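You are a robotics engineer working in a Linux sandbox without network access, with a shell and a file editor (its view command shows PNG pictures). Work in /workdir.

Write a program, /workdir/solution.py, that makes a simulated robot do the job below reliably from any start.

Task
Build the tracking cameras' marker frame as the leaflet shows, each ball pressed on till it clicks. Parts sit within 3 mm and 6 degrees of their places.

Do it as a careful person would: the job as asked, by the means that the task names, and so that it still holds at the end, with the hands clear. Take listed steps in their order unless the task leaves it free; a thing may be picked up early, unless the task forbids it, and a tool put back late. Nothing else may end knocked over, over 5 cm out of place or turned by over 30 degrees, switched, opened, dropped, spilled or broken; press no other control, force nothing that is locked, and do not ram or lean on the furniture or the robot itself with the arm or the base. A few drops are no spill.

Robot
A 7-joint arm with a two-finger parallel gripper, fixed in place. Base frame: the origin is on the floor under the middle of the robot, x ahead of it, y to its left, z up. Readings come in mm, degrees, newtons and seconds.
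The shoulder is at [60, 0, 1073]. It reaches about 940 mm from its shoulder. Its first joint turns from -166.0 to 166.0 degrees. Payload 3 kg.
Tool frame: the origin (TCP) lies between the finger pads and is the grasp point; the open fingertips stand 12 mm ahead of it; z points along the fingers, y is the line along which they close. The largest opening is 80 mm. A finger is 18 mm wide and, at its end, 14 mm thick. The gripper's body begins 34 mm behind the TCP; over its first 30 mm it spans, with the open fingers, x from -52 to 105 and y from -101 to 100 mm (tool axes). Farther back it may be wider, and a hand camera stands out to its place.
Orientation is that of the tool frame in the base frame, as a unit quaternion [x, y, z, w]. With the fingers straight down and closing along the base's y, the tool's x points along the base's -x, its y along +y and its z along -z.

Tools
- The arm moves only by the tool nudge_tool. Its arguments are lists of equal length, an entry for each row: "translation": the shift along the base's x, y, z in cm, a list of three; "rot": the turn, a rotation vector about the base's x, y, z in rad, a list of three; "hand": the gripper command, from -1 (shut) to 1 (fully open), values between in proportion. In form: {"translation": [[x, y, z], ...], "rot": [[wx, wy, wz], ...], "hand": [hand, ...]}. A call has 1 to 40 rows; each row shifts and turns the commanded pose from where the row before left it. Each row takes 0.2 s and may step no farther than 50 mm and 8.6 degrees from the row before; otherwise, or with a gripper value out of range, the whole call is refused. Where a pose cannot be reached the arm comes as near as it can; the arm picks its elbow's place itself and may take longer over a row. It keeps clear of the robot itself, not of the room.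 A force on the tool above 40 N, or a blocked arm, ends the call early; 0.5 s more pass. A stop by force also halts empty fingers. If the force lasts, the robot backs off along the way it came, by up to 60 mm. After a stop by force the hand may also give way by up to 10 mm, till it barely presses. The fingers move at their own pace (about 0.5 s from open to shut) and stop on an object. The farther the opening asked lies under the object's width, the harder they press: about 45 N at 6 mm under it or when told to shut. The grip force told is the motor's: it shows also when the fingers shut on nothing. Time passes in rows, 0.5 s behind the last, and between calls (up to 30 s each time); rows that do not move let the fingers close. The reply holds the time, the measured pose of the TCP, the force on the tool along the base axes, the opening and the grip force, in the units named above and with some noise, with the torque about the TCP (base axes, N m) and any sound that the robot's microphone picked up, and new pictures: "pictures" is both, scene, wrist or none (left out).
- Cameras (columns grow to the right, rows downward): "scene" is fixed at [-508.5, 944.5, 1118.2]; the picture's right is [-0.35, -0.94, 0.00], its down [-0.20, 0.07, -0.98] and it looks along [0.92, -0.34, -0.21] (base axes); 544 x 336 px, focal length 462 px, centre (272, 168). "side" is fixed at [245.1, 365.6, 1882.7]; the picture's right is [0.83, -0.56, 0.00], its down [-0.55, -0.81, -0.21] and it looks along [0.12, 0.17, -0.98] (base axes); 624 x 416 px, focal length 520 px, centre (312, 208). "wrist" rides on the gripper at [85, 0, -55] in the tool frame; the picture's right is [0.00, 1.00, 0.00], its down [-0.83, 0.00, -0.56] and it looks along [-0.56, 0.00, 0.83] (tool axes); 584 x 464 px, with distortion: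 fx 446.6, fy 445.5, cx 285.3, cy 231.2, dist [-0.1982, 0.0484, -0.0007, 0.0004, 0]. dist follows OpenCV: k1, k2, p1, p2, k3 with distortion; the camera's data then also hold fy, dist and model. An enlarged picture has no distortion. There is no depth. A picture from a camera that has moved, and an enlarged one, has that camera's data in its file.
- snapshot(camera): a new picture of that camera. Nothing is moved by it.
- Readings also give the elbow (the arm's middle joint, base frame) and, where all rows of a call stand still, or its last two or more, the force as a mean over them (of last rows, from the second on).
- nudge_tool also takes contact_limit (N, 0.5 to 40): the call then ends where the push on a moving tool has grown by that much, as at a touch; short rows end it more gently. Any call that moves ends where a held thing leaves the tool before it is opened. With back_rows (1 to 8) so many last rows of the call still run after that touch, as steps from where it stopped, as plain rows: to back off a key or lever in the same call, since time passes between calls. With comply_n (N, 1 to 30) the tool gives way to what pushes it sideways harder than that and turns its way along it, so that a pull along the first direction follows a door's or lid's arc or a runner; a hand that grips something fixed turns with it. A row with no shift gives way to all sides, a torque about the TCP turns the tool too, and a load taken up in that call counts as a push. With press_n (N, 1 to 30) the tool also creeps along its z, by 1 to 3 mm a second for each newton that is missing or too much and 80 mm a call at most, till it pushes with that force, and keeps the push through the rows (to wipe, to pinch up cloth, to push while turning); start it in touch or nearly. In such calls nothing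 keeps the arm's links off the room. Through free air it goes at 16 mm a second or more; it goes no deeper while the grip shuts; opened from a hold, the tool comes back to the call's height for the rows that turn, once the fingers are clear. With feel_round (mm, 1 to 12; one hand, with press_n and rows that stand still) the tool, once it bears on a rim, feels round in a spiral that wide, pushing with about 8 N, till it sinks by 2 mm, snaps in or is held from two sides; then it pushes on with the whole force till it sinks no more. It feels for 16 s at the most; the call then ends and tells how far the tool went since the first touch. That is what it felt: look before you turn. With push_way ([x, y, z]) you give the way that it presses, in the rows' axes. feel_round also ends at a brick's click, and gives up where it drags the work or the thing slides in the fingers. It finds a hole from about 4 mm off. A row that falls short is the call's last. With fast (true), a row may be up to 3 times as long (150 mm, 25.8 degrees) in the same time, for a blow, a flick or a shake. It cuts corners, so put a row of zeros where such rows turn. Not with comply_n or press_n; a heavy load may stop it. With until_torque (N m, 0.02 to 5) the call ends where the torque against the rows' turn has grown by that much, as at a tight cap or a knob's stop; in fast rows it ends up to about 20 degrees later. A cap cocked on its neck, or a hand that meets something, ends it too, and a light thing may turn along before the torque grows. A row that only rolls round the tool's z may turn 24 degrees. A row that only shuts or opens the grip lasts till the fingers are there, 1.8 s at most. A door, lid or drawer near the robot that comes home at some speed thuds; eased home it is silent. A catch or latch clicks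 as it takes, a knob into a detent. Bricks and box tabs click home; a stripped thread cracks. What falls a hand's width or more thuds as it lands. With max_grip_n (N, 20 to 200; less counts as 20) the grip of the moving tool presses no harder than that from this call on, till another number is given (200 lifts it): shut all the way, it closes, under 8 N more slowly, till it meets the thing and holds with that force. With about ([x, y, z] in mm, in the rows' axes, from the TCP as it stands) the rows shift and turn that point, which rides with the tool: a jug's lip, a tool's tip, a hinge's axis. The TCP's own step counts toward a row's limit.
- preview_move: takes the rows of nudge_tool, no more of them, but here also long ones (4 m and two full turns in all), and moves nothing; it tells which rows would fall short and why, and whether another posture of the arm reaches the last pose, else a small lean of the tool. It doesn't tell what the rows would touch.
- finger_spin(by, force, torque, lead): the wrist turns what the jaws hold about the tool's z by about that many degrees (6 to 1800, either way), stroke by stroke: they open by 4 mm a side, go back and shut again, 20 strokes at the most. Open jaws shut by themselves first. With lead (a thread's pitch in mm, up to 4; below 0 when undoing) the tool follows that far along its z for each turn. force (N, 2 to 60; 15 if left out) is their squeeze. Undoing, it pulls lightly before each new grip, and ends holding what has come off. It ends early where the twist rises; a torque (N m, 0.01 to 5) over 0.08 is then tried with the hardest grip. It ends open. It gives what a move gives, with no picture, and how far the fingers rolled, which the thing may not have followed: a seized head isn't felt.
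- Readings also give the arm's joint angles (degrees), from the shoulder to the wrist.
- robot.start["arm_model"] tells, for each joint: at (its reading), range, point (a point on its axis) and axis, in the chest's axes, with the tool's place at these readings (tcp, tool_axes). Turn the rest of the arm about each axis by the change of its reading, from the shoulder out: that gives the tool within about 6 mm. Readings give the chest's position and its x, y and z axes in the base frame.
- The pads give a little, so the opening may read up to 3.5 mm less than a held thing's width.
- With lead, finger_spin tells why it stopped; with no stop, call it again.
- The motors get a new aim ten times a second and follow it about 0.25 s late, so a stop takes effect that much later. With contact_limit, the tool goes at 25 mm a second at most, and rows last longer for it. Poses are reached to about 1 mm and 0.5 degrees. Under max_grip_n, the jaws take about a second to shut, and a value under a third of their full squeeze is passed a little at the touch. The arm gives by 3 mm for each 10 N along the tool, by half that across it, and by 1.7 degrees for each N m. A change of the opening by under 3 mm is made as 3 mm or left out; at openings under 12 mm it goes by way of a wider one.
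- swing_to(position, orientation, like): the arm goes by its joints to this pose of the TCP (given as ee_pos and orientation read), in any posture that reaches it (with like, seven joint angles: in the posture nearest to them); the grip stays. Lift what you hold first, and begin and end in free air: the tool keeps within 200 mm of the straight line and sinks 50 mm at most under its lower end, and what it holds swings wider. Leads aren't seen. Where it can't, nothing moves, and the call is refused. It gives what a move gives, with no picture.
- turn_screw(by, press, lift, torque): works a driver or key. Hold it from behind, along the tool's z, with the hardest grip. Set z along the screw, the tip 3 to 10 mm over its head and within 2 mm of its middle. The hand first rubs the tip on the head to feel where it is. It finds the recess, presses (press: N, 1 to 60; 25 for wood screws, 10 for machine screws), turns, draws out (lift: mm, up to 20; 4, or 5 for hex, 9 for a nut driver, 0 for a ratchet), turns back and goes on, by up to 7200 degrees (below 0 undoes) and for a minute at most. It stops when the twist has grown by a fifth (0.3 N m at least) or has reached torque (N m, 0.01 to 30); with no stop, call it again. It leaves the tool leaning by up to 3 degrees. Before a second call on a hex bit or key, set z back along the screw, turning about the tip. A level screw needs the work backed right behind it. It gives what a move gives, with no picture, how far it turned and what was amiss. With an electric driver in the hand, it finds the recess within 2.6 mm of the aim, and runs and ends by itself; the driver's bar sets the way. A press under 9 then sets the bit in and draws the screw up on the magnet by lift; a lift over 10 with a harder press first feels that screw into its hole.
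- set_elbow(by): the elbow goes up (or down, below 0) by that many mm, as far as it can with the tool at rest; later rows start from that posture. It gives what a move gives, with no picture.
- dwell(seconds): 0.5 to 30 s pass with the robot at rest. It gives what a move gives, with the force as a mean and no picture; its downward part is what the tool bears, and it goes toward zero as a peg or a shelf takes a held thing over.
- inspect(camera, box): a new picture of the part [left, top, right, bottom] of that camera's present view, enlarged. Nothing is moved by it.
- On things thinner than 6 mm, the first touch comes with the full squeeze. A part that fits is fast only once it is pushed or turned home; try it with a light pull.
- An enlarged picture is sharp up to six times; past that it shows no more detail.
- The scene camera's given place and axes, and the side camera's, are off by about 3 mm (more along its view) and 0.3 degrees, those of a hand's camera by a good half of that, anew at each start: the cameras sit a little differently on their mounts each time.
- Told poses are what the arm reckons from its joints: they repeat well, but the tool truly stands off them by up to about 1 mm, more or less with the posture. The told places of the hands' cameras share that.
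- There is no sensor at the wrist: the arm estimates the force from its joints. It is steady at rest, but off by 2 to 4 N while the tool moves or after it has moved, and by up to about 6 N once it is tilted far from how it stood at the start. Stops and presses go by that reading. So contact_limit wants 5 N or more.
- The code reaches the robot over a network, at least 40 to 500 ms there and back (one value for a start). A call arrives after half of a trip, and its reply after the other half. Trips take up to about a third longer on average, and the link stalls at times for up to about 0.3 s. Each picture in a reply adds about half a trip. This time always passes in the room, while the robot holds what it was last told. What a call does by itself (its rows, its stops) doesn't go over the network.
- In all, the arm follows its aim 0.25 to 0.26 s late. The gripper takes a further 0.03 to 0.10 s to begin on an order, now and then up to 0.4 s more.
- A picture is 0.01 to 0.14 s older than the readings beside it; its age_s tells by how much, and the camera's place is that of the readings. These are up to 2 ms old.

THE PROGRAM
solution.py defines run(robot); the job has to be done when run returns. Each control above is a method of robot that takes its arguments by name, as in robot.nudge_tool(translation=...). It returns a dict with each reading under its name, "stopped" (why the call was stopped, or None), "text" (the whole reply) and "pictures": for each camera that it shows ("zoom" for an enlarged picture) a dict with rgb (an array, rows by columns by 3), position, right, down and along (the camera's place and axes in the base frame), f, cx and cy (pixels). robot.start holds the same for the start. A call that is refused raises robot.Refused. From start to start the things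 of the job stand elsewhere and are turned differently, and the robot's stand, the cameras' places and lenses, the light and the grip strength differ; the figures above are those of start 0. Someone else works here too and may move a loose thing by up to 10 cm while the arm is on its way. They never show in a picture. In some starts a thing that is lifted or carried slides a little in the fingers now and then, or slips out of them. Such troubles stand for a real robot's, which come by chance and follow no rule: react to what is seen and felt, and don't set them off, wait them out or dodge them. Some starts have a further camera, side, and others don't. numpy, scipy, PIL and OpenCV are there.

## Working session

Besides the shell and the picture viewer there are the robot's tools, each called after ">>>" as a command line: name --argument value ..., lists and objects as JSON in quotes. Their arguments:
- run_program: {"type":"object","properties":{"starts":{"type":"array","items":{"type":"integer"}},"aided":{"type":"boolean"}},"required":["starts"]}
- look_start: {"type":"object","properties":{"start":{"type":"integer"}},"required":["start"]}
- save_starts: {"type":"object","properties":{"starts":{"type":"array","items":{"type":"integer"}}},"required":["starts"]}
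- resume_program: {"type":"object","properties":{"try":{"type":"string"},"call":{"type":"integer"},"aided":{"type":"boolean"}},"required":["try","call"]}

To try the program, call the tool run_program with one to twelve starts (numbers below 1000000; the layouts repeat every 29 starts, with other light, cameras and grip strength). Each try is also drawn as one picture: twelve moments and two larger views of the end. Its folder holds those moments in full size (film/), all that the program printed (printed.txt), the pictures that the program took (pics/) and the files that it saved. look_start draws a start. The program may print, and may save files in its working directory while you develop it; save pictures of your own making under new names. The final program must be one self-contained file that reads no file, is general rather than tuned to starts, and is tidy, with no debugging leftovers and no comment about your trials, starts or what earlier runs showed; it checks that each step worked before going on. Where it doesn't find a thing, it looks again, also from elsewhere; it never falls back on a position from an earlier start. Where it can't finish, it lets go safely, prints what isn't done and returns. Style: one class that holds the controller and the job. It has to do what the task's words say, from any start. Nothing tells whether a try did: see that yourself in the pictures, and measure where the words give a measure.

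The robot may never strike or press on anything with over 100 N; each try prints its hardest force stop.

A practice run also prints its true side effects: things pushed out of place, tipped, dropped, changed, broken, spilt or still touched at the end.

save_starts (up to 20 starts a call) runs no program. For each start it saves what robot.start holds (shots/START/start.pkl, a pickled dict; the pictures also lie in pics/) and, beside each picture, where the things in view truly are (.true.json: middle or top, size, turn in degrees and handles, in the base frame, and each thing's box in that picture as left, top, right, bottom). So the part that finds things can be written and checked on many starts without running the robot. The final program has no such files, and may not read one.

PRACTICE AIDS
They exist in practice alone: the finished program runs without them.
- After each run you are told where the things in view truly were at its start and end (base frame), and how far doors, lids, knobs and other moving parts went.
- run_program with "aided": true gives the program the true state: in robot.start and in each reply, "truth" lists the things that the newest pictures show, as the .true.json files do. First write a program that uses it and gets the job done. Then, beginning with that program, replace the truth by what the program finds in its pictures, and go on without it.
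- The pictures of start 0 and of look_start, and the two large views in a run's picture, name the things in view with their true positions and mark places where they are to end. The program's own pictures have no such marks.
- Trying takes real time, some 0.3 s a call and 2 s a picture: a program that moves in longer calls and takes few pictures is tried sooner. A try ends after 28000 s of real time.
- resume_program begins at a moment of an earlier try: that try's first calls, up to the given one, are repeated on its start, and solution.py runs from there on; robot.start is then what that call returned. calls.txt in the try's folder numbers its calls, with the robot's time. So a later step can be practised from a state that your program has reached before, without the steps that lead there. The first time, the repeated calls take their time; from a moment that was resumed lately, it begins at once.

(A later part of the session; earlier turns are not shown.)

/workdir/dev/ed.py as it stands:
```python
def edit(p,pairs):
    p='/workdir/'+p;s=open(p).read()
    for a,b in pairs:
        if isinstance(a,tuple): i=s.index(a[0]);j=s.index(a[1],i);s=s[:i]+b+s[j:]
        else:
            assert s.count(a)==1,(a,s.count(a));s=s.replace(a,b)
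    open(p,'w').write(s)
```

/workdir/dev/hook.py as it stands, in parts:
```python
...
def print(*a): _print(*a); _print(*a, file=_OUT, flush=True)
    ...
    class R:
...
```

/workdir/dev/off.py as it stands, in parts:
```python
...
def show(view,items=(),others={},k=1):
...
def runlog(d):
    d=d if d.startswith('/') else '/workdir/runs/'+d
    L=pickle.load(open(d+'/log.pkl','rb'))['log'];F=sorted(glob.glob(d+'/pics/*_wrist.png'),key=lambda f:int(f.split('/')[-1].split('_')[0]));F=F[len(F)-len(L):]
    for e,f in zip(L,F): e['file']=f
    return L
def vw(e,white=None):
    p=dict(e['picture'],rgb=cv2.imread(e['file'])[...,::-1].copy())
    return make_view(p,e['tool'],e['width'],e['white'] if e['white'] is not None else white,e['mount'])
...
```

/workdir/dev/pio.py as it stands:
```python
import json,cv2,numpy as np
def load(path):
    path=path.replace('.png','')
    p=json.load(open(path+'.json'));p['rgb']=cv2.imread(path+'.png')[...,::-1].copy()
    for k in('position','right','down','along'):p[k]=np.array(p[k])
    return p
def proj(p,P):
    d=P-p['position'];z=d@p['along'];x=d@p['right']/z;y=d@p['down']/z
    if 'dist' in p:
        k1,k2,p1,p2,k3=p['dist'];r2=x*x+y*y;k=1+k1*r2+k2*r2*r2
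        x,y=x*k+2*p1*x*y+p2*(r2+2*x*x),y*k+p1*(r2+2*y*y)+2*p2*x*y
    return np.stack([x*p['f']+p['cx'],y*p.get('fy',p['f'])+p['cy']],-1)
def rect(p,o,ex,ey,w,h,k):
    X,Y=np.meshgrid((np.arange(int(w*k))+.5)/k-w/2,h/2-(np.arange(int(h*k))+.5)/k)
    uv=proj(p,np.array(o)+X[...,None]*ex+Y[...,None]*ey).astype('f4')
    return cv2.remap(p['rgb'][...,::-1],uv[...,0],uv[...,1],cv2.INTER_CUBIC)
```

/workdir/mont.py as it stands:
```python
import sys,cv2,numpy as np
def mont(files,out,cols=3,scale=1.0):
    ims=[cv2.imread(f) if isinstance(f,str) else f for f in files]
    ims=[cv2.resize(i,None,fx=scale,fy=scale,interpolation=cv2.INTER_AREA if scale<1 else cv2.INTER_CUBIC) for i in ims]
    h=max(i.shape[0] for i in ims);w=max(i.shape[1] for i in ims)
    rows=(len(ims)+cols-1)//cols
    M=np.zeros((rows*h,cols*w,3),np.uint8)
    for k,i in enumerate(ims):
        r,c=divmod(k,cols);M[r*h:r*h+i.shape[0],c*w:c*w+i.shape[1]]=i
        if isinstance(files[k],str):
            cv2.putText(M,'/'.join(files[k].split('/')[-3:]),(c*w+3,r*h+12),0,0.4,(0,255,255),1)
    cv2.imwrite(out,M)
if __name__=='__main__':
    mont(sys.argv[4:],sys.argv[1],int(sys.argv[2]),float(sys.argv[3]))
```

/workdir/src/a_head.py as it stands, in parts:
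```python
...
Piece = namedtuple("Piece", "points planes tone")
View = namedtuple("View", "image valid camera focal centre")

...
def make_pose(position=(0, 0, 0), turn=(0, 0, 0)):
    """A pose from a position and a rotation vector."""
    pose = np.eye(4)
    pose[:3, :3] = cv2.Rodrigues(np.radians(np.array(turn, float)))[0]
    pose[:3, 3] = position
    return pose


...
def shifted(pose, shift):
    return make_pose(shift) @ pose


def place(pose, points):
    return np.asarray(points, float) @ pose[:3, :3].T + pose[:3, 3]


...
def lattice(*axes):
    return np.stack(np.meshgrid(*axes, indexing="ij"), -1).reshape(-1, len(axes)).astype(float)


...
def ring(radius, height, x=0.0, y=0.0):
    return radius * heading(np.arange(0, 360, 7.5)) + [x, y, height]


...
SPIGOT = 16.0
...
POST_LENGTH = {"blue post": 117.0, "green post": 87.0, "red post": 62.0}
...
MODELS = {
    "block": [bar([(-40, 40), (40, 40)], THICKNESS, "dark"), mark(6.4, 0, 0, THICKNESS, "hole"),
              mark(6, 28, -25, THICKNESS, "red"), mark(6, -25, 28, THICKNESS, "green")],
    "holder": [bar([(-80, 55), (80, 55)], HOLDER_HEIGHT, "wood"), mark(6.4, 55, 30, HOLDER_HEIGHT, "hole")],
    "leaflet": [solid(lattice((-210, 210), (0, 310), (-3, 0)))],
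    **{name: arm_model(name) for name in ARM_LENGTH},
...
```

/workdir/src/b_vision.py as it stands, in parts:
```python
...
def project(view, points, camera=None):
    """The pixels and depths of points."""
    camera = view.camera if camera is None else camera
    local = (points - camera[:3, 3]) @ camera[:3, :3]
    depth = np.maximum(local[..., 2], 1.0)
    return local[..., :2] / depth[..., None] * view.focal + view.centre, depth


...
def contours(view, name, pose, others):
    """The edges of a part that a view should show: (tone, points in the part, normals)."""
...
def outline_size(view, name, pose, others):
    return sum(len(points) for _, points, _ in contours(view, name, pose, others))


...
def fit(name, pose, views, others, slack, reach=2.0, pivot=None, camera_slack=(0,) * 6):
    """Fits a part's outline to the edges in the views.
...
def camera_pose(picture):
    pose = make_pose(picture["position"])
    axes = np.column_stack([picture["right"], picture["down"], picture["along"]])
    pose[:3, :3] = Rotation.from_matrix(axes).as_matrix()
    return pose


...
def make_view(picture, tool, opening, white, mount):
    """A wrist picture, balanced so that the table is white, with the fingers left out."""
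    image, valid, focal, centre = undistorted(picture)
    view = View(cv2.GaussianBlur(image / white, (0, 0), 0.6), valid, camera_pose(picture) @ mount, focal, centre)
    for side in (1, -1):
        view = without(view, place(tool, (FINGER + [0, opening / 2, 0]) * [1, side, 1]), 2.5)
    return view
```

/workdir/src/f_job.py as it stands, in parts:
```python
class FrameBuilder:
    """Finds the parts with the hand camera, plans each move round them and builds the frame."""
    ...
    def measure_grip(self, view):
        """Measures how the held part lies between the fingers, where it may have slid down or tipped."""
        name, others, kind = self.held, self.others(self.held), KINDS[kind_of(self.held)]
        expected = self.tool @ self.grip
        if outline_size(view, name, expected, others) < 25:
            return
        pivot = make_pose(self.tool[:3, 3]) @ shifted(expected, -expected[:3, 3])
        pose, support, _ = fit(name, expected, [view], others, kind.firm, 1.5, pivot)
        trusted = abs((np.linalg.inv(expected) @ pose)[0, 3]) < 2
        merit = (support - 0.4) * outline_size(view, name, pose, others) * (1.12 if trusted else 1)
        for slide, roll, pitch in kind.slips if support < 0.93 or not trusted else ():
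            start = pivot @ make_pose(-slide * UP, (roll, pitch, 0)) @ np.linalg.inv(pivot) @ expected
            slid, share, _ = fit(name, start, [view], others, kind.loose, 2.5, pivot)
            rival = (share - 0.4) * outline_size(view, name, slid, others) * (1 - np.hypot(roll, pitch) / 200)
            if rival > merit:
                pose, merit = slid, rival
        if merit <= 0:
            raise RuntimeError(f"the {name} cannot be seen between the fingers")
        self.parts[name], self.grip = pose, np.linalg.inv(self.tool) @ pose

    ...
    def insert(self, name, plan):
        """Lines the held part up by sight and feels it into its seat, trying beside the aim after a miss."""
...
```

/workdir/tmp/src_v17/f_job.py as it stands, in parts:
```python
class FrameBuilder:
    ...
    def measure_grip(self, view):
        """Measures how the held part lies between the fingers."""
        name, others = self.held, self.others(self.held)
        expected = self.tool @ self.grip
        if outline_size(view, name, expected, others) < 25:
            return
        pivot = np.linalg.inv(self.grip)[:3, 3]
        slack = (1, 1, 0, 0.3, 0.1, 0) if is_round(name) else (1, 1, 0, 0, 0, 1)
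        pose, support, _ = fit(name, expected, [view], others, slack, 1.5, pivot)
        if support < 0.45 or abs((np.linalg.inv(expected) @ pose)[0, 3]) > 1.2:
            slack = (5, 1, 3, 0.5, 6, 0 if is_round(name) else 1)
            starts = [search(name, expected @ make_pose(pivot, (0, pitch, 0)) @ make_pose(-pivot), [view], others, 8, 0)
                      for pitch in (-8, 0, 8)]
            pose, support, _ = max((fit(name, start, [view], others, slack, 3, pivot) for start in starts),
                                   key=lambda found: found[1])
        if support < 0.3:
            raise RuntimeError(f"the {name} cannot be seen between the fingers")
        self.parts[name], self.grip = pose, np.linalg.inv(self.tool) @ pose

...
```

```bash
cd /workdir; grep "p7[89]\]\|p80\]\|p4[34]\]\|p5[23]\]\|p6[12]\]\|p7[01]\]\|p3[45]\]" runs/024_start35/trace.txt | grep "loc\|STOP" | cut -c1-150; cat dev/sh.py; grep -v "^\[.*\]    [lgrhw]" runs/024_start44/trace.txt | cut -c1-170 | head -44
```

```text
[198 p34]    loc block 1 d [ 1.81 -1.22  0.31] 4.37 sup 0.89 z 0.02
[222 p35]    loc red arm 1 d [0.71 1.8  0.02] 0.02 sup 0.45 z -0.04
[287 p44]    loc green arm 1 d [ 1.87 -1.38 -0.07] 1.66 sup 0.56 z -0.24
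[338 p53]    loc green arm 1 d [-0.81  2.19  0.07] -0.46 sup 0.57 z -0.18
[388 p62]    loc green arm 1 d [ 1.29 -1.06 -0.02] 1.33 sup 0.63 z -0.20
[446 p71]    loc red arm 1 d [-1.31  0.54  0.05] -0.31 sup 0.66 z -0.11
[469 p79] TAKE ('block',) () cost 20.7 cpu 0.0 grip [25.46 25.46 15.  ] tilt 0 [732.46 224.27] -51 -> [732.46 224.27] -36
[495 p80]    loc block 1 d [-0.07 -1.03  0.45] 0.12 sup 0.94 z 0.23
[499 p80]    STOP stopped in row 10: the force on the tool changed by as much as was asked; the commanded pose now lies on the row's line, as far alon
from off import *
# sh.py run idx... : overlays of the notes (or of all parts with 'a')
L=runlog(sys.argv[1]);ims=[]
for a in sys.argv[2:]:
    i=int(a.rstrip('an'));e=L[i-1];v=vw(e)
    items=[] if a.endswith('n') else [(n,p) for n,p in e['parts'].items() if n!='leaflet'] if a.endswith('a') else [(x[1],x[2]) for x in e['notes']]
    im=show(v,items,e['parts']);cv2.putText(im,str(i),(10,30),0,1,(255,0,255),2);ims.append(im)
mont(ims,'/workdir/tmp/a.png',3,0.75)
[17 p8] SURVEY cpu 14.3 table 766.1 ll232,893,0 hh486,444,0 bb389,612,0 ra178,708,0 ga191,633,0 bp500,471,6 gp451,498,6 rp311,575,-0 fb522,392,22 sb471,413,22 tb423,438,2
[57 p14] CALIB table 775.22 sup 0.93 mount [-1.31  0.23 -4.11] [-0.06 -0.06  0.02]
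[75 p22] SURVEY cpu 3.8 table 775.2 ll241,903,0 hh487,439,0 bb390,607,0 ra181,703,-0 ga192,632,0 bp502,466,6 gp450,490,6 rp312,570,-0 fb521,387,22 sb470,412,22 tb421,438,
[75 p22] SITE () () cost 7.2 cpu 19.2 grip [25.46 25.46 15.  ] tilt 0 [390.31 606.51] 20 -> [270.31 706.51] 170
[75 p22] TAKE ('block',) () cost 7.2 cpu 0.0 grip [25.46 25.46 15.  ] tilt 0 [390.31 606.51] 20 -> [270.31 706.51] 170
[127 p25] SITE () () cost 6.0 cpu 15.4 grip [25.46 25.46 15.  ] tilt 0 [274.97 703.73] 163 -> [254.97 723.73] 163
[127 p25] TAKE ('block',) () cost 6.0 cpu 0.0 grip [25.46 25.46 15.  ] tilt 0 [274.97 703.73] 163 -> [254.97 723.73] 163
[169 p28] TAKE ('red arm',) () cost 0.1 cpu 0.0 grip [54.  0. 16.] tilt 10 [180.88 702.68] 149 -> [233.15 730.38] 161
[213 p33]    sink 7.3/6.0 lag -0.4 F [-0.1, -0.2, -3.8] drift [-0.3 -0.3] from [-0.74 -0.13  0.26] [ 0.08 -0.07  0.21]
[221 p33]    sink 14.9/18.0 lag 2.7 F [-0.1, -0.8, 2.3] drift [0.  0.5]
[226 p34] TAKE ('green arm',) () cost 1.4 cpu 0.0 grip [42.  0. 16.] tilt 0 [191.5  631.84] -70 -> [247.95 698.87] -109
[270 p39]    sink 3.4/6.0 lag 2.7 F [-0.2, -0.8, 2.1] drift [0.4 0. ] from [0.1  0.03 0.57] [0.13 0.28 0.26]
[291 p40]    sink 2.2/6.0 lag 2.4 F [0.4, 1.3, 2.1] drift [0.  0.5] from [ 0.3  -0.62 -0.76] [0.13 0.28 0.2 ]
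[300 p41]    sink 7.3/6.0 lag 0.2 F [0.3, -0.9, -2.4] drift [-0.3  0.3] from [-0.03  0.15 -0.3 ] [0.07 0.19 0.16]
[309 p41]    sink 14.8/17.4 lag 3.4 F [-0.3, -0.3, 5.0] drift [0.2 0.1]
[314 p42] TAKE ('blue post',) () cost 0.1 cpu 0.0 grip [ 0.  0. 97.] tilt 10 [501.72 465.6 ] -28 -> [256.26 721.96] -34
[360 p47]    sink 3.8/6.0 lag 2.9 F [-1.1, 1.4, 2.5] drift [0.3 0. ] from [-0.46  0.34  0.44] [-0.16 -0.19  0.04]
[370 p48]    sink 6.1/6.0 lag 0.6 F [-1.0, -0.5, -0.3] drift [-0.3  0.1] from [0.17 0.09 0.18] [-0.27  0.11 -0.07]
[378 p48]    sink 12.3/15.1 lag 4.3 F [-2.2, -2.1, 3.8] drift [0.3 0.2]
[383 p49] TAKE ('green post',) () cost 0.0 cpu 0.0 grip [ 0.  0. 67.] tilt 10 [450.25 489.92] -178 -> [211.39 593.25] 176
[415 p54]    sink 6.4/6.0 lag -0.3 F [-1.5, 0.2, -1.3] drift [ 0.  -0.3] from [-0.19 -0.06 -0.04] [ 0.15  0.28 -0.05]
[422 p54]    sink 11.6/14.6 lag 4.1 F [-2.2, -2.9, 7.3] drift [0.2 0.4]
[427 p55] TAKE ('red post',) () cost 0.2 cpu 0.0 grip [ 0.  0. 42.] tilt 10 [312.08 570.01] -0 -> [ 89.57 780.04] 26
[473 p60]    sink 2.0/6.0 lag 2.0 F [-0.7, 0.2, 1.6] drift [ 0.1 -0.3] from [-0.31  0.21  0.33] [ 0.05 -0.19 -0.17]
[481 p61]    sink 2.1/6.0 lag 3.1 F [0.3, -2.0, 4.9] drift [0.2 0.2] from [-0.07  0.09  0.02] [ 0.01 -0.3  -0.51]
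[501 p62]    sink 1.7/6.0 lag 2.0 F [0.4, -1.1, 1.2] drift [0.4 0.4] from [-0.53 -0.04 -0.38] [ 0.05 -0.19 -0.6 ]
[520 p63]    sink 1.8/6.0 lag 2.4 F [-0.8, -0.8, 3.1] drift [0.2 0.9] from [-0.17 -0.17 -0.09] [ 0.05 -0.19 -0.62]
[539 p64]    sink 1.9/6.0 lag 2.8 F [1.4, -0.1, 2.5] drift [-0.1 -0.1] from [-0.39  1.06 -0.18] [ 0.05 -0.19 -0.61]
[556 p65]    sink 2.4/6.0 lag 3.8 F [0.8, -1.0, 4.4] drift [0.3 0.4] from [ 0.   -0.05  0.59] [ 0.34 -0.48 -0.61]
[576 p66]    sink 1.7/6.0 lag 2.4 F [-0.2, 1.2, 1.2] drift [-0.2  0.4] from [ 0.23 -0.06 -0.01] [ 0.35 -0.48 -0.69]
[595 p67]    sink 1.2/6.0 lag 3.4 F [0.3, -0.2, 3.5] drift [0.  0.1] from [ 0.05  0.72 -0.48] [ 0.34 -0.48 -0.58]
[615 p68]    sink 1.5/6.0 lag 3.7 F [0.4, -1.6, 3.1] drift [-0.1 -0.6] from [ 0.63 -0.03 -0.26] [ 0.35 -0.48 -0.69]
[630 p69]    sink 0.8/6.0 lag 3.4 F [-0.3, -0.9, -0.4] drift [0.2 0. ] from [-0.06 -0.18 -0.59] [ 0.35 -0.48 -0.69]
[649 p70]    sink 1.7/6.0 lag 4.4 F [-1.2, -0.4, 2.7] drift [-0.1  0.4] from [ 0.76 -0.66  0.13] [ 0.35 -0.48 -0.7 ]
[668 p71]    sink 0.8/6.0 lag 3.2 F [-2.1, 0.4, 2.4] drift [-0.1 -0.2] from [ 0.48 -0.22 -0.33] [ 0.77 -0.68 -0.62]
[690 p72]    sink 6.8/6.0 lag 2.0 F [-1.0, 0.9, -1.5] drift [ 1.2 -0.3] from [-0.49 -0.14 -0.11] [ 0.77 -0.68 -0.67]
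[697 p72]    sink 9.8/14.1 lag 6.2 F [-0.8, -1.8, 7.0] drift [-0.3  0.3]
[702 p73] TAKE ('first ball',) () cost 0.6 cpu 0.0 grip [ 0.  0. 19.] tilt 10 [520.69 386.65] 152 -> [255.65 722.02] 161
[754 p78]    sink 6.9/6.0 lag 0.2 F [1.4, 0.7, -0.9] drift [0.4 0.2] from [0.14 0.   0.21] [-0.08 -0.13  0.14]
[768 p79] TAKE ('second ball',) () cost 0.6 cpu 0.0 grip [ 0.  0. 19.] tilt 10 [469.89 412.02] 167 -> [211.73 594.41] 161
[802 p84]    sink 6.0/6.0 lag 0.2 F [-0.7, 0.7, -1.8] drift [0.1 0.2] from [-0.21 -0.01 -0.13] [-0.21 -0.11 -0.01]
[815 p85] TAKE ('third ball',) () cost 0.9 cpu 0.0 grip [ 0.  0. 19.] tilt 10 [421.19 437.6 ] 137 -> [ 92.74 788.83] 67
[836 p87] DROP third ball at [271.57 513.43 841.04] from (array([424., 437., 816.]), 826.7) ['stopped in row 26: the held thing left the tool; the commanded pose is now t
Setback: the third ball has left the fingers.
```

```bash
cd /workdir/dev; python sh.py 024_start44 60 66 71 96 97 98; grep "p6[0-9]\]\|p5[7-9]\]\|p7[0-2]\]" ../runs/024_start44/trace.txt | grep "loc\|grip" | cut -c1-130 | head -34
```

```text
[437 p57]    loc red post 2 d [-0.04 -0.2  -0.17] -0.00 sup 0.97 z -0.21
[451 p58]    grip red post d [-0.  0.  0.] [ 0.  0. -0.] tcp [ 0.64  0.67 41.89] 
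[451 p58]    loc red arm 1 d [ 0.3  -0.41 -0.14] -3.91 sup 0.98 z -0.45
[453 p59]    grip red post d [-0.  0.  0.] [ 0.  0. -0.] tcp [ 0.64  0.67 41.89] 
[453 p59]    loc red arm 2 d [ 0.25  0.04 -0.68] 0.03 sup 0.98 z -1.13
[455 p60]    grip red post d [-0.  0.  0.] [ 0.  0. -0.] tcp [ 0.64  0.67 41.89] 
[455 p60]    loc red arm 3 d [-0.56  0.01  0.68] 0.01 sup 0.99 z -0.45
[475 p61]    grip red post d [-0.  0.  0.] [ 0.  0. -0.] tcp [ 0.64  0.67 41.89] 
[475 p61]    loc red arm 4 d [ 0.05 -0.32  0.41] 0.45 sup 1.00 z -0.04
[484 p62]    grip red post d [-0.  0.  0.] [ 0.  0. -0.] tcp [ 0.64  0.67 41.89] 
[484 p62]    loc red arm 5 d [-0.03  0.01 -0.1 ] -0.02 sup 1.00 z -0.14
[503 p63]    grip red post d [-0.  0.  0.] [ 0.  0. -0.] tcp [ 0.64  0.67 41.89] 
[503 p63]    loc red arm 6 d [ 0.07  0.12 -0.09] 0.02 sup 1.00 z -0.23
[522 p64]    grip red post d [-0.  0.  0.] [ 0.  0. -0.] tcp [ 0.64  0.67 41.89] 
[522 p64]    loc red arm 7 d [ 0.07 -0.13  0.29] -0.01 sup 1.00 z 0.06
[541 p65]    grip red post d [-0.  0.  0.] [ 0.  0. -0.] tcp [ 0.64  0.67 41.89] 
[541 p65]    loc red arm 8 d [ 0.09  0.1  -0.37] 0.03 sup 1.00 z -0.31
[559 p66]    grip red post d [-0.  0.  0.] [ 0.  0. -0.] tcp [ 0.64  0.67 41.89] 
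[559 p66]    loc red arm 9 d [ 0.03  0.18 -0.2 ] -0.04 sup 1.00 z -0.51
[578 p67]    grip red post d [-0.  0.  0.] [ 0.  0. -0.] tcp [ 0.64  0.67 41.89] 
[578 p67]    loc red arm 10 d [-0.03  0.15  0.18] -0.00 sup 1.00 z -0.34
[597 p68]    grip red post d [-0.  0.  0.] [ 0.  0. -0.] tcp [ 0.64  0.67 41.89] 
[597 p68]    loc red arm 11 d [ 0.03 -0.14 -0.12] 0.01 sup 1.00 z -0.46
[617 p69]    grip red post d [-0.  0.  0.] [ 0.  0. -0.] tcp [ 0.64  0.67 41.89] 
[617 p69]    loc red arm 12 d [-0.02 -0.04 -0.17] -0.01 sup 1.00 z -0.63
[632 p70]    grip red post d [-0.  0.  0.] [ 0.  0. -0.] tcp [ 0.64  0.67 41.89] 
[632 p70]    loc red arm 13 d [-0.09  0.1   0.18] 0.01 sup 1.00 z -0.45
[651 p71]    grip red post d [-0.  0.  0.] [ 0.  0. -0.] tcp [ 0.64  0.67 41.89] 
[651 p71]    loc red arm 14 d [ 0.    0.23 -0.34] -0.04 sup 0.99 z -0.79
[670 p72]    grip red post d [-0.  0.  0.] [ 0.  0. -0.] tcp [ 0.64  0.67 41.89] 
[670 p72]    loc red arm 15 d [-0.02 -0.3   0.37] 0.04 sup 1.00 z -0.42
```

View /workdir/tmp/a.png

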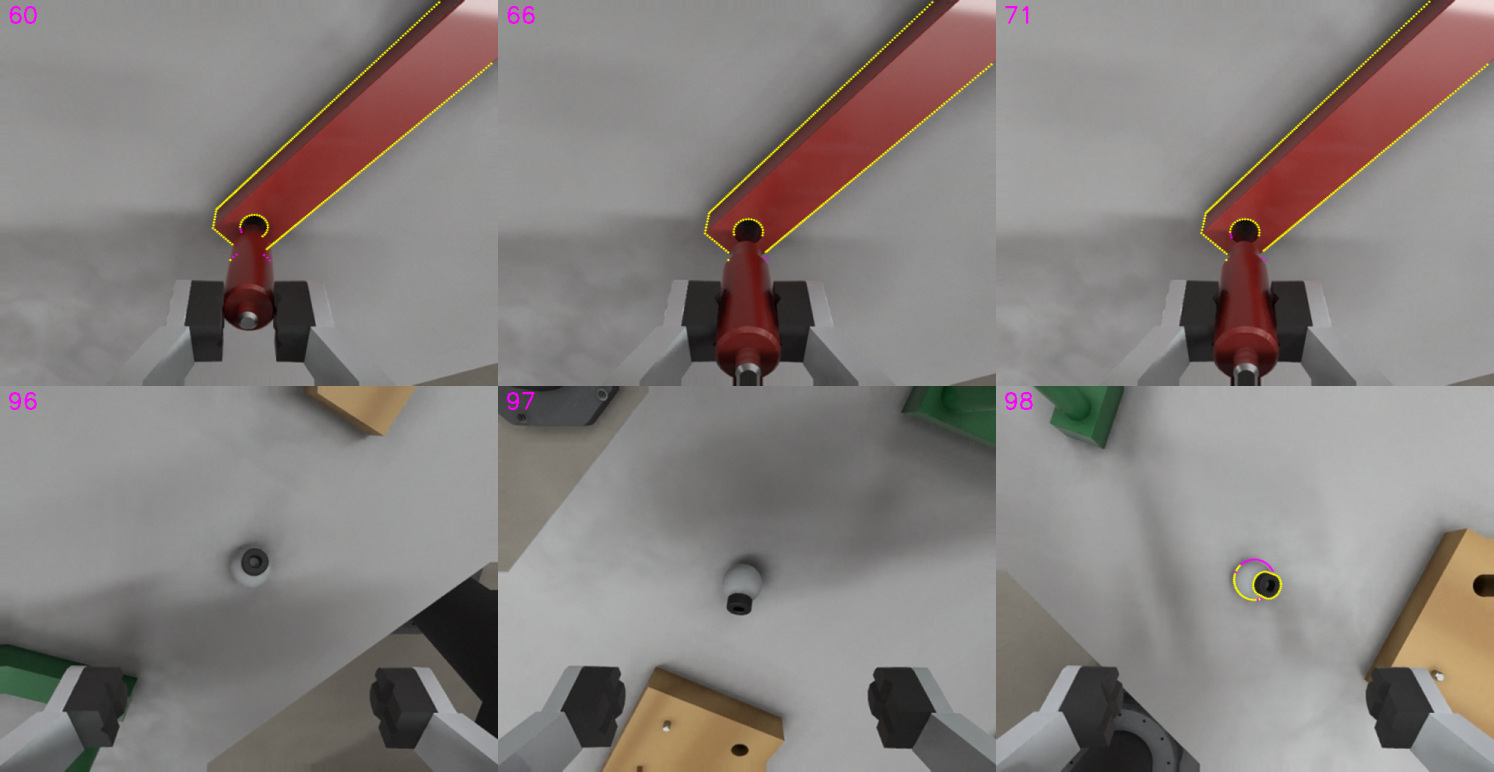

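```bash
cd /workdir/dev; cat > z.py <<'E'
from off import *
L=runlog(sys.argv[1]);ims=[]
for a in sys.argv[2:]:
    i=int(a);e=L[i-1];v=vw(e);n=e['held'] or e['notes'][0][1]
    P=e['tool']@e['grip'] if e['held'] else e['notes'][0][2]
    im=np.clip(v.image[...,::-1]*200,0,255).astype('u1');im=cv2.resize(im,None,fx=2,fy=2,interpolation=cv2.INTER_CUBIC)
    for pc in MODELS[n]:
        px=project(v,place(P,pc.points))[0];h=cv2.convexHull((((px+.5)*2-.5)*8).astype('i4'));cv2.polylines(im,[h],True,(255,255,0),1,cv2.LINE_AA,3)
    im=im[500:1028,480:830].copy();cv2.putText(im,str(i),(10,30),0,1,(255,0,255),2);ims.append(im)
mont(ims,'/workdir/tmp/a.png',4,1)
E
python z.py 024_start44 57 58 60 61 62 63 64 72
```

```text
(no output)
```

View /workdir/tmp/a.png

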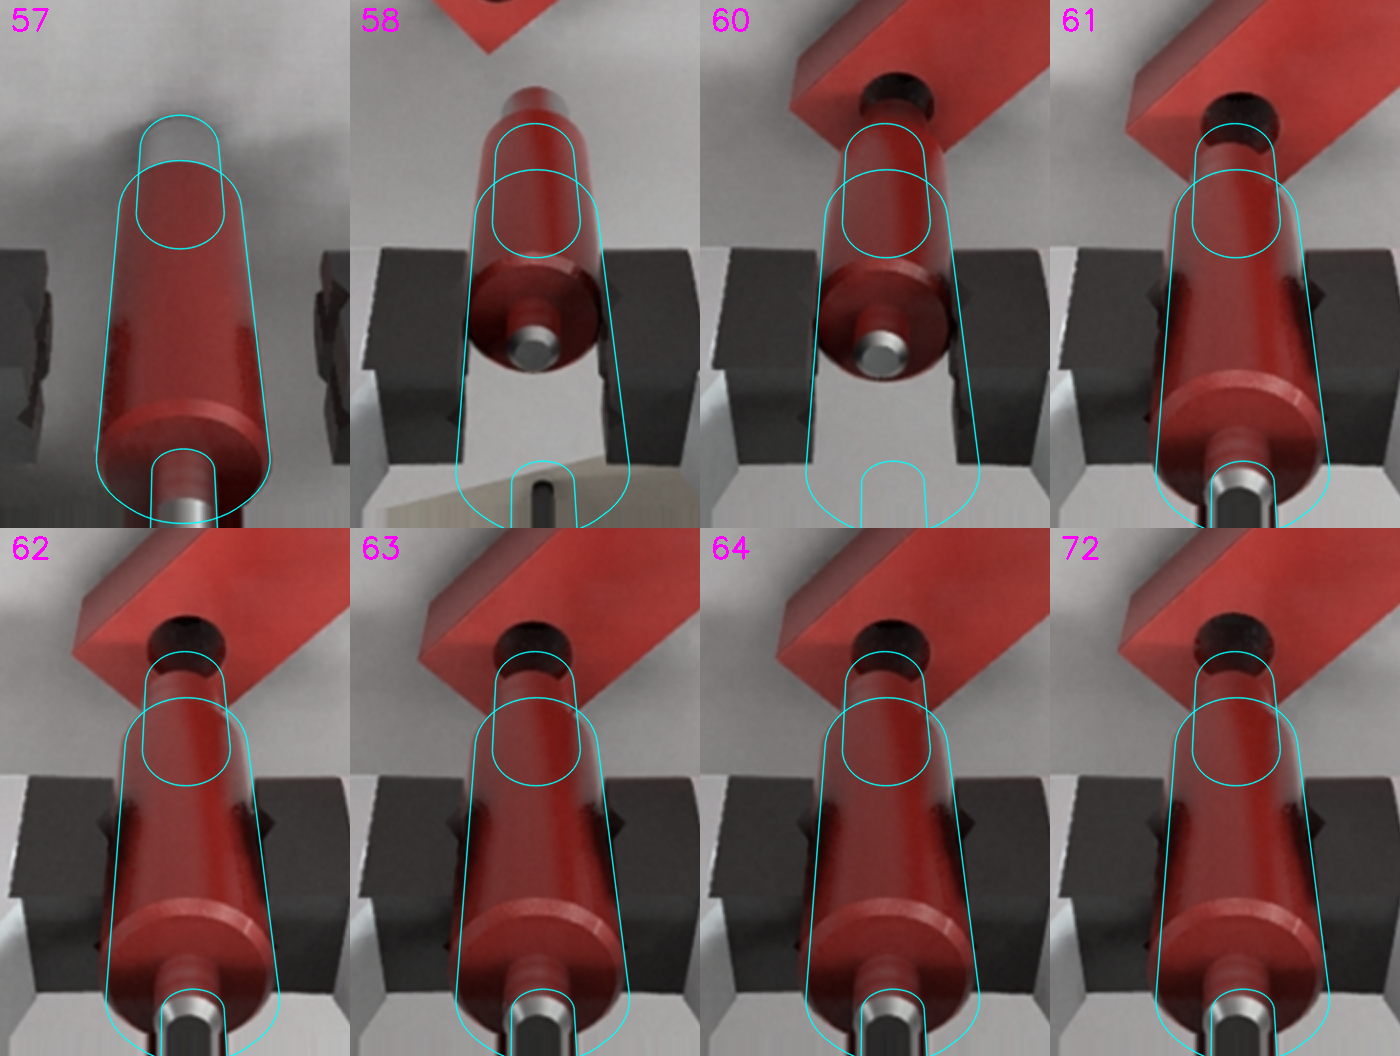

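```bash
cd /workdir; python - <<'E'
import sys; sys.path.insert(0,'dev')
from ed import edit
edit('src/a_head.py',[('"image valid camera focal centre"','"image valid whole camera focal centre"')])
edit('src/b_vision.py',[("0.6), valid, camera_pose(picture)","0.6), valid, valid, camera_pose(picture)"),
('''balanced so that the table is white, with the fingers left out."""''','''balanced so that the table is white. Its valid part leaves the fingers out."""''')])
edit('src/f_job.py',[("""        expected = self.tool @ self.grip
        if outline_size""","""        expected = self.tool @ self.grip
        if name in POST_LENGTH:
            view = view._replace(valid=view.whole)
        if outline_size""")])
E
cat > dev/t24.py <<'E'
from off import *
from multiprocessing import Pool
class Robot:
    class Refused(Exception): pass
def one(d):
    try: L=runlog(d)
    except Exception as e: return []
    out=[]
    for i,e in enumerate(L):
        if e['held'] in POST_LENGTH and any(x[0]=='grip' for x in e['notes']) and L[i-1]['held'] is None:
            res=[]
            for whole in (0,1):
                grip=e['grip'];row=[]
                for j in range(i,min(i+3,len(L))):
                    f=L[j]
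                    if f['held']!=e['held']: break
                    v=vw(f);v=v if whole else v._replace(whole=v.valid)
                    m=FrameBuilder.__new__(FrameBuilder);m.held=e['held'];m.parts=dict(f['parts']);m.tool=f['tool'];m.grip=grip
                    try: m.measure_grip(v)
                    except RuntimeError: row.append('FAIL');continue
                    grip=m.grip;D=np.linalg.inv(e['grip'])@grip;row.append(f"{D[0,3]:5.2f},{D[1,3]:5.2f},{D[2,3]:5.1f}")
                res.append(' '.join(row))
            out.append(f"{d[:12]:12} {i+1:3} {e['held'][:3]} y0 {np.linalg.inv(e['grip'])[1,3]:5.2f} | {res[0]} | {res[1]}")
    return out
if __name__=='__main__':
    ds=[d.split('/')[-1] for p in sys.argv[1:] for d in sorted(glob.glob(f'/workdir/runs/{p}*'))]
    with Pool(2) as P:
        for o in P.imap(one,ds): print('\n'.join(o),flush=True)
E
cd dev; timeout 550 python t24.py 021 024 017_start2 017_start5 017_start7 017_start9
```

```text
021_start1    69 blu y0 -0.70 |  0.06,-0.96, -0.0  0.05,-0.96, -0.0  0.05,-0.95, -0.0 |  0.05,-0.92,  0.0  0.04,-0.93,  0.0  0.05,-0.91,  0.0
021_start1    75 gre y0 -0.26 | -0.19,-0.53, -0.0 -0.19,-0.52, -0.0  0.03,-0.53, -0.0 | -0.20,-0.53,  0.0 -0.19,-0.47, -0.0 -0.15,-0.44,  0.1
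021_start1    81 red y0 -0.10 |  0.00, 0.00,  0.0  0.00, 0.00,  0.0  0.00, 0.00,  0.0 | -0.53,-0.66, -0.0 -0.53,-0.62, -0.0 -0.48,-0.60, -0.3
021_start10   40 blu y0  0.03 |  0.04,-0.15,  0.0  0.03,-0.06, -0.0  0.07,-0.03, -0.0 |  0.01,-0.12,  0.0 -0.01, 0.01,  0.0  0.04, 0.04,  0.0
021_start10   72 gre y0  0.31 |  0.00,-0.00,  0.0 | FAIL
021_start10   75 gre y0 -0.81 |  0.18,-1.20, -0.0  0.28,-1.23, -0.0  0.28,-1.23, -0.0 |  0.18,-1.17,  0.0  0.28,-1.17,  0.0  0.70,-1.13,  0.0
021_start10   81 red y0  0.33 |  0.00, 0.00,  0.0  0.00, 0.00,  0.0  0.00, 0.00,  0.0 |  0.05,-0.25,  0.0  0.06,-0.25,  0.0  0.47,-0.28,  0.0
021_start20   59 blu y0 -0.24 | -0.12,-0.10, -0.0 -0.11,-0.28, -0.0 -0.12,-0.27,  0.0 | -0.16,-0.08,  0.0 -0.40,-0.08, -0.9 -0.48,-0.09, -0.9
021_start20   65 gre y0  0.57 | -0.64, 0.16, -0.0 -0.67, 0.15, -0.0 -0.68, 0.16, -0.0 | -0.63, 0.16,  0.0 -0.69, 0.14,  0.0 -0.71, 0.14,  0.0
021_start20   74 red y0 -0.10 |  0.00, 0.00, -0.0  0.00, 0.00, -0.0  0.00, 0.00, -0.0 | -0.31,-0.23, -0.0 -0.29,-0.27, -0.0 -0.04,-0.26,  0.0
021_start5    60 blu y0 -0.28 |  0.19,-0.93, -0.0  0.23,-0.86, -0.0  0.26,-0.83, -0.0 |  0.19,-0.91, -0.0  0.25,-0.84, -0.0  0.25,-0.85, -0.0
021_start5    66 gre y0 -0.59 | -0.38,-0.83,  0.0 -0.32,-0.81,  0.0 -0.32,-0.81,  0.0 | -0.38,-0.80,  0.0 -0.29,-0.73,  0.0  0.28,-0.71,  0.0
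021_start5    72 red y0  0.14 |  0.00,-0.00,  0.0  0.00,-0.00,  0.0  0.00,-0.00,  0.0 |  0.32,-0.43, -0.0  0.32,-0.41, -0.0  0.40,-0.38, -0.0
024_start35   91 gre y0  0.15 |  0.17,-0.20,  0.0 |  0.19,-0.17, -0.0
024_start35  112 blu y0 -0.55 |  0.49,-0.57,  0.0  0.60,-0.51,  0.0  0.60,-0.46,  0.0 |  0.51,-0.51,  0.0  0.60,-0.45,  0.0  0.63,-0.43,  0.0
024_start35  118 gre y0 -0.24 |  0.00,-0.00,  0.0  0.00,-0.00,  0.0  0.00,-0.00,  0.0 |  0.37,-0.57,  0.0  0.84,-0.56,  0.0  0.92,-0.52, -0.0
024_start35  124 red y0  0.43 | -0.00, 0.00,  0.0 -0.00, 0.00,  0.0 -0.00, 0.00,  0.0 | -0.01, 0.03, -0.0  0.01, 0.13, -0.0  0.01, 0.17, -1.3
024_start37   40 blu y0  0.69 | -0.42, 0.30,  0.0 -0.38, 0.26,  0.0 -0.39, 0.26,  0.0 | -0.44, 0.24,  0.0 -0.40, 0.21,  0.0 -0.40, 0.25,  0.0
024_start37   46 gre y0  0.32 | -0.66, 0.18,  0.0 -0.65, 0.14,  0.0 -0.65, 0.14,  0.0 | -0.66, 0.18,  0.0 -0.65, 0.12,  0.0 -0.45, 0.14,  0.0
024_start37   52 red y0  0.20 |  0.00, 0.00,  0.0  0.00, 0.00,  0.0  0.00, 0.00,  0.0 | -0.57, 0.29, -0.0 -0.57, 0.31, -0.0 -0.54, 0.33,  0.0
024_start40   40 blu y0 -0.16 | -0.27, 0.40,  0.0 -0.23, 0.42,  0.0 -0.25, 0.44,  0.0 | -0.27, 0.51,  0.0 -0.21, 0.54,  0.0 -0.23, 0.54,  0.0
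024_start40   46 gre y0 -0.04 | -0.12,-0.04,  0.0 -0.08,-0.02,  0.0 -0.08,-0.02,  0.0 | -0.13,-0.02,  0.0 -0.07, 0.00,  0.0  0.02,-0.02,  0.0
024_start40   52 red y0 -0.21 | -0.00, 0.00,  0.0 -0.00, 0.00,  0.0 -0.00, 0.00,  0.0 |  0.01,-0.33, -0.0  0.04,-0.36, -0.0 -0.04,-0.37, -0.0
024_start44   45 blu y0  0.27 |  0.24, 0.09, -0.0  0.24, 0.13, -0.0  0.24, 0.14, -0.0 |  0.27, 0.04,  0.0  0.25, 0.09,  0.0  0.24, 0.11, -0.0
024_start44   52 gre y0  0.29 | -0.71, 0.10, -0.0 -0.68, 0.09, -0.0 -0.68, 0.09, -0.0 | -0.70, 0.09,  0.0 -0.67, 0.05,  0.0 -0.41, 0.04,  0.0
024_start44   58 red y0  0.67 | -0.00, 0.00,  0.0 -0.00, 0.00,  0.0 -0.00, 0.00,  0.0 |  0.04, 0.33,-15.7 -0.04, 0.38,-21.1 -0.04,-0.05,-19.6
017_start2    40 blu y0 -0.15 |  0.07, 0.08,  0.0  0.09, 0.08,  0.0  0.15, 0.05,  0.0 |  0.06, 0.13,  0.0  0.09, 0.14,  0.0  0.15, 0.09,  0.0
017_start2    46 gre y0  0.18 | -0.27, 0.03,  0.0 -0.34, 0.06,  0.0 -0.34, 0.06,  0.0 | -0.26, 0.03,  0.0 -0.36, 0.03,  0.0 -0.21,-0.04,  0.0
017_start2    52 red y0  0.12 | -0.00, 0.00,  0.0 -0.00, 0.00,  0.0 -0.00, 0.00,  0.0 |  0.04, 0.19, -0.0  0.07, 0.21, -0.0  0.16, 0.26,  0.0
017_start20   25 red y0  0.15 | -0.00, 0.00,  0.0 | -0.02, 0.01, -0.0
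017_start20   52 blu y0  0.10 | -0.20,-0.17,  0.0 -0.42,-0.40, -0.7 -0.47,-0.38, -0.7 | -0.24,-0.18,  0.0 -0.54,-0.31, -1.0 -0.76,-0.29, -1.5
017_start20   58 gre y0 -0.09 | -1.08,-0.05, -0.0 -1.10,-0.02,  0.0 -1.10,-0.02,  0.0 | -1.09,-0.05,  0.0 -1.10,-0.01,  0.0 -1.01, 0.03,  0.0
017_start20   65 red y0 -0.22 |  0.00,-0.00,  0.0  0.00,-0.00,  0.0  0.00,-0.00,  0.0 | -0.33,-0.52, -0.0 -0.31,-0.53,  0.0 -0.39,-0.56,  0.0
017_start26   52 blu y0  0.22 | -1.13,-0.35, -0.0 -1.11,-0.35, -0.0 -1.09,-0.32, -0.0 | -1.15,-0.32, -0.0 -1.12,-0.31, -0.0 -1.11,-0.29, -0.0
017_start26   58 gre y0  0.32 | -1.40,-0.44, -0.0 -1.43,-0.38, -0.0 -1.58,-0.37, -0.0 | -1.39,-0.49, -0.0 -1.44,-0.40, -0.0 -1.61,-0.36, -0.0
017_start26   64 red y0 -0.42 | -0.00, 0.00,  0.0 -0.00, 0.00,  0.0 -0.00, 0.00,  0.0 | -0.09,-1.06,  1.5 -0.09,-1.01,  1.5 -0.16,-0.98,  1.5


017_start9    40 blu y0 -0.57 | -0.76,-0.85,  0.0 -0.78,-0.78,  0.0 -0.77,-0.75, -0.0 | -0.76,-0.68,  0.0 -0.75,-0.64,  0.0 -0.73,-0.65,  0.0
```

```bash
cd /workdir; python - <<'E'
import sys; sys.path.insert(0,'dev')
from ed import edit
edit('src/f_job.py',[("""        expected = self.tool @ self.grip
        if name in POST_LENGTH:
            view = view._replace(valid=view.whole)
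""","""        expected, slack = self.tool @ self.grip, kind.firm
        if name in POST_LENGTH:
            # A post stands out against the fingers too, but only its lower shoulder tells how far forward it is.
            view = view._replace(valid=view.whole)
            shoulder = sum(np.sum(points[:, 2] < SPIGOT) for _, points, _ in contours(view, name, expected, others))
            slack = (slack[0] * (shoulder > 12), *slack[1:])
"""),("fit(name, expected, [view], others, kind.firm, 1.5, pivot)","fit(name, expected, [view], others, slack, 1.5, pivot)")])
E
cat > dev/t25.py <<'E'
from off import *
L=runlog(sys.argv[1]);ims=[];grip=None
for a in sys.argv[2:]:
    i=int(a);f=L[i-1];v=vw(f);n=f['held'];g0=f['grip'] if grip is None else g0;grip=f['grip'] if grip is None else grip
    m=FrameBuilder.__new__(FrameBuilder);m.held=n;m.parts=dict(f['parts']);m.tool=f['tool'];m.grip=grip
    m.measure_grip(v);grip=m.grip;D=np.linalg.inv(g0)@grip;print(i,D[:3,3],Rotation.from_matrix(D[:3,:3]).as_rotvec(degrees=True))
    im=show(v._replace(valid=v.whole),[(n,m.parts[n])],m.parts,2)[500:1028,480:830].copy();cv2.putText(im,str(i),(10,30),0,1,(255,0,255),2);ims.append(im)
mont(ims,'/workdir/tmp/a.png',4,1)
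E
cd dev; python t25.py 024_start44 58 59 60 61
```

```text
58 [  0.04   0.33 -15.68] [ 0.05 -0.   -0.  ]
59 [ -0.04   0.38 -21.13] [0.1 0.  0. ]
60 [ -0.04  -0.05 -19.65] [0.03 0.   0.  ]
61 [ -0.06   0.7  -32.23] [0.06 0.   0.  ]
```

View /workdir/tmp/a.png

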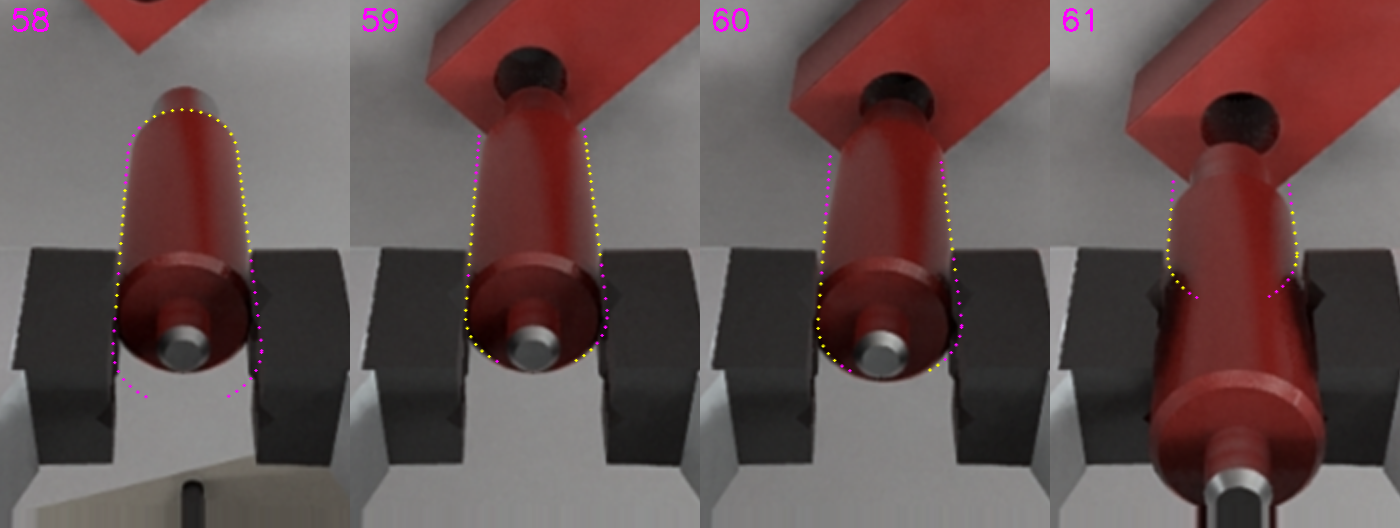

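```bash
cd /workdir/dev; grep -h "LOOSE" ../runs/021_start*/trace.txt ../runs/01[6-9]*/printed.txt ../runs/02[2-4]*/trace.txt 2>/dev/null| cut -c1-140 | head -24; cat > t26.py <<'E'
from off import *
L=runlog(sys.argv[1]);f=L[int(sys.argv[2])-1];v=vw(f);v=v._replace(valid=v.whole);n=f['held'];P=f['tool']@f['grip']
pivot=make_pose(f['tool'][:3,3])@shifted(P,-P[:3,3]);others={k:p for k,p in f['parts'].items() if k!=n};R=[]
for s,x,p in lattice(range(0,25,3),(-4,-2,0,2,4),(-10,-5,0,5,10)):
    st=pivot@make_pose((x,0,-s),(0,p,0))@np.linalg.inv(pivot)@P
    Q,sup,_=fit(n,st,[v],others,(2,1,3,0.3,3,0),2.5,pivot);D=np.linalg.inv(pivot)@Q@np.linalg.inv(P)@pivot
    R.append((sup,outline_size(v,n,Q,others),*D[:3,3],*Rotation.from_matrix(D[:3,:3]).as_rotvec(degrees=True)[:2],Q))
R.sort(key=lambda r:-(r[0]-.4)*r[1]);print('tool z in part frame',P[:3,:3].T@f['tool'][:3,2]);print(np.array([r[:-1] for r in R[:14]]))
ims=[]
for r in R[:12:3]:
    im=np.clip(v.image[...,::-1]*200,0,255).astype('u1');im=cv2.resize(im,None,fx=3,fy=3,interpolation=cv2.INTER_CUBIC)
    top=POST_LENGTH[n]
    for rad,h in ((6,0),(8.4,16),(7.4,top-6),(3,top-.6)):
        px=project(v,place(r[-1],ring(rad,h)))[0];cv2.polylines(im,[(((px+.5)*3-.5)*8).astype('i4')],True,(255,255,0),1,cv2.LINE_AA,3)
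    ims.append(im[750:1450,820:1170].copy())
mont(ims,'/workdir/tmp/a.png',4,1)
E
timeout 500 python t26.py 024_start44 58
```

```text
[539 p87]    grip first ball d [ 0.06 -0.17  0.86] [-0.09  0.32  0.  ] sup 0.00 tcp [ 0.09  0.64 17.8 ] LOOSE
[647 p100]    grip third ball d [ 0.1 -0.1  0.4] [0.13 1.46 0.01] sup 0.09 tcp [-0.48 -0.13 19.25] LOOSE
[713 p99]    grip third ball d [-2.47 -0.29 -2.48] [-0.    8.46 -0.  ] sup 0.19 tcp [-1.    0.7  21.78] LOOSE
[166 p36]    grip red arm d [-0.53 -0.1   1.32] [-0.02  2.39  0.16] sup 1.00 tcp [66.49 -0.62 18.38] LOOSE
[493 p84]    grip second ball d [-0.41 -0.69 -1.6 ] [-0.01  1.87  0.  ] sup 0.05 tcp [-0.54  0.72 20.54] LOOSE
[485 p58]    grip green post d [ 0.58 -0.39 -0.48] [ 0.02 -6.59  0.  ] sup 0.97 tcp [ 6.32  0.73 67.18] LOOSE
[636 p76]    grip second ball d [-1.01 -1.06  0.79] [-0.02  0.55 -0.  ] sup 0.59 tcp [-0.04  0.75 18.33] LOOSE
[692 p82]    grip third ball d [-1.59 -1.03  0.22] [ 0.01  0.91 -0.  ] sup 0.97 tcp [ 0.18  0.76 19.42] LOOSE
[1283 p173]    grip second ball d [-5.02  4.52  1.68] [13.4  14.54  0.47] tcp [-0.28 -0.7  18.62] LOOSE
[181 p34]    grip green arm d [ 0.29  0.32 -4.1 ] [ 0.03 -0.51 -0.33] tcp [65.81 -0.52 20.23] LOOSE
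[583 p91]    grip first ball d [-0.49 -0.66 -1.5 ] [-1.5   0.73 -0.  ] tcp [-4.27  0.73 21.77] LOOSE
[925 p146]    grip third ball d [-3.39  0.16 -1.6 ] [ 1.51  9.71 -0.27] tcp [-5.85  0.42 20.19] LOOSE
[732 p76]    grip first ball d [-1.3  3.8 -2.3] [ 9.81  1.73 -0.  ] tcp [-0.07  0.54 21.53] LOOSE
tool z in part frame [ 0.17 -0.   -0.98]
[[  0.84  67.    -0.12   0.13 -20.35  -0.15   6.21]
 [  0.82  67.    -0.94   0.11 -21.1   -0.15   5.3 ]
 [  0.82  67.    -1.29   0.1  -21.51  -0.14   5.02]
 [  0.81  67.     0.26   0.14 -19.7   -0.14   6.26]
 [  0.79  68.    -0.91   0.1  -21.3   -0.14   5.64]
 [  0.79  67.    -0.57   0.11 -20.88  -0.14   5.89]
 [  0.79  67.     0.62   0.13 -19.63  -0.13   7.  ]
 [  0.78  68.    -0.83   0.09 -21.24  -0.12   5.78]
 [  0.78  68.    -1.12   0.09 -21.58  -0.12   5.58]
 [  0.78  67.    -0.51   0.11 -20.36  -0.13   5.39]
 [  0.78  67.     0.32   0.12 -20.01  -0.13   6.84]
 [  0.78  67.    -0.     0.1  -20.4   -0.12   6.61]
 [  0.78  67.     0.19   0.11 -20.13  -0.13   6.65]
 [  0.78  67.    -1.68   0.09 -22.1   -0.12   4.91]]
```

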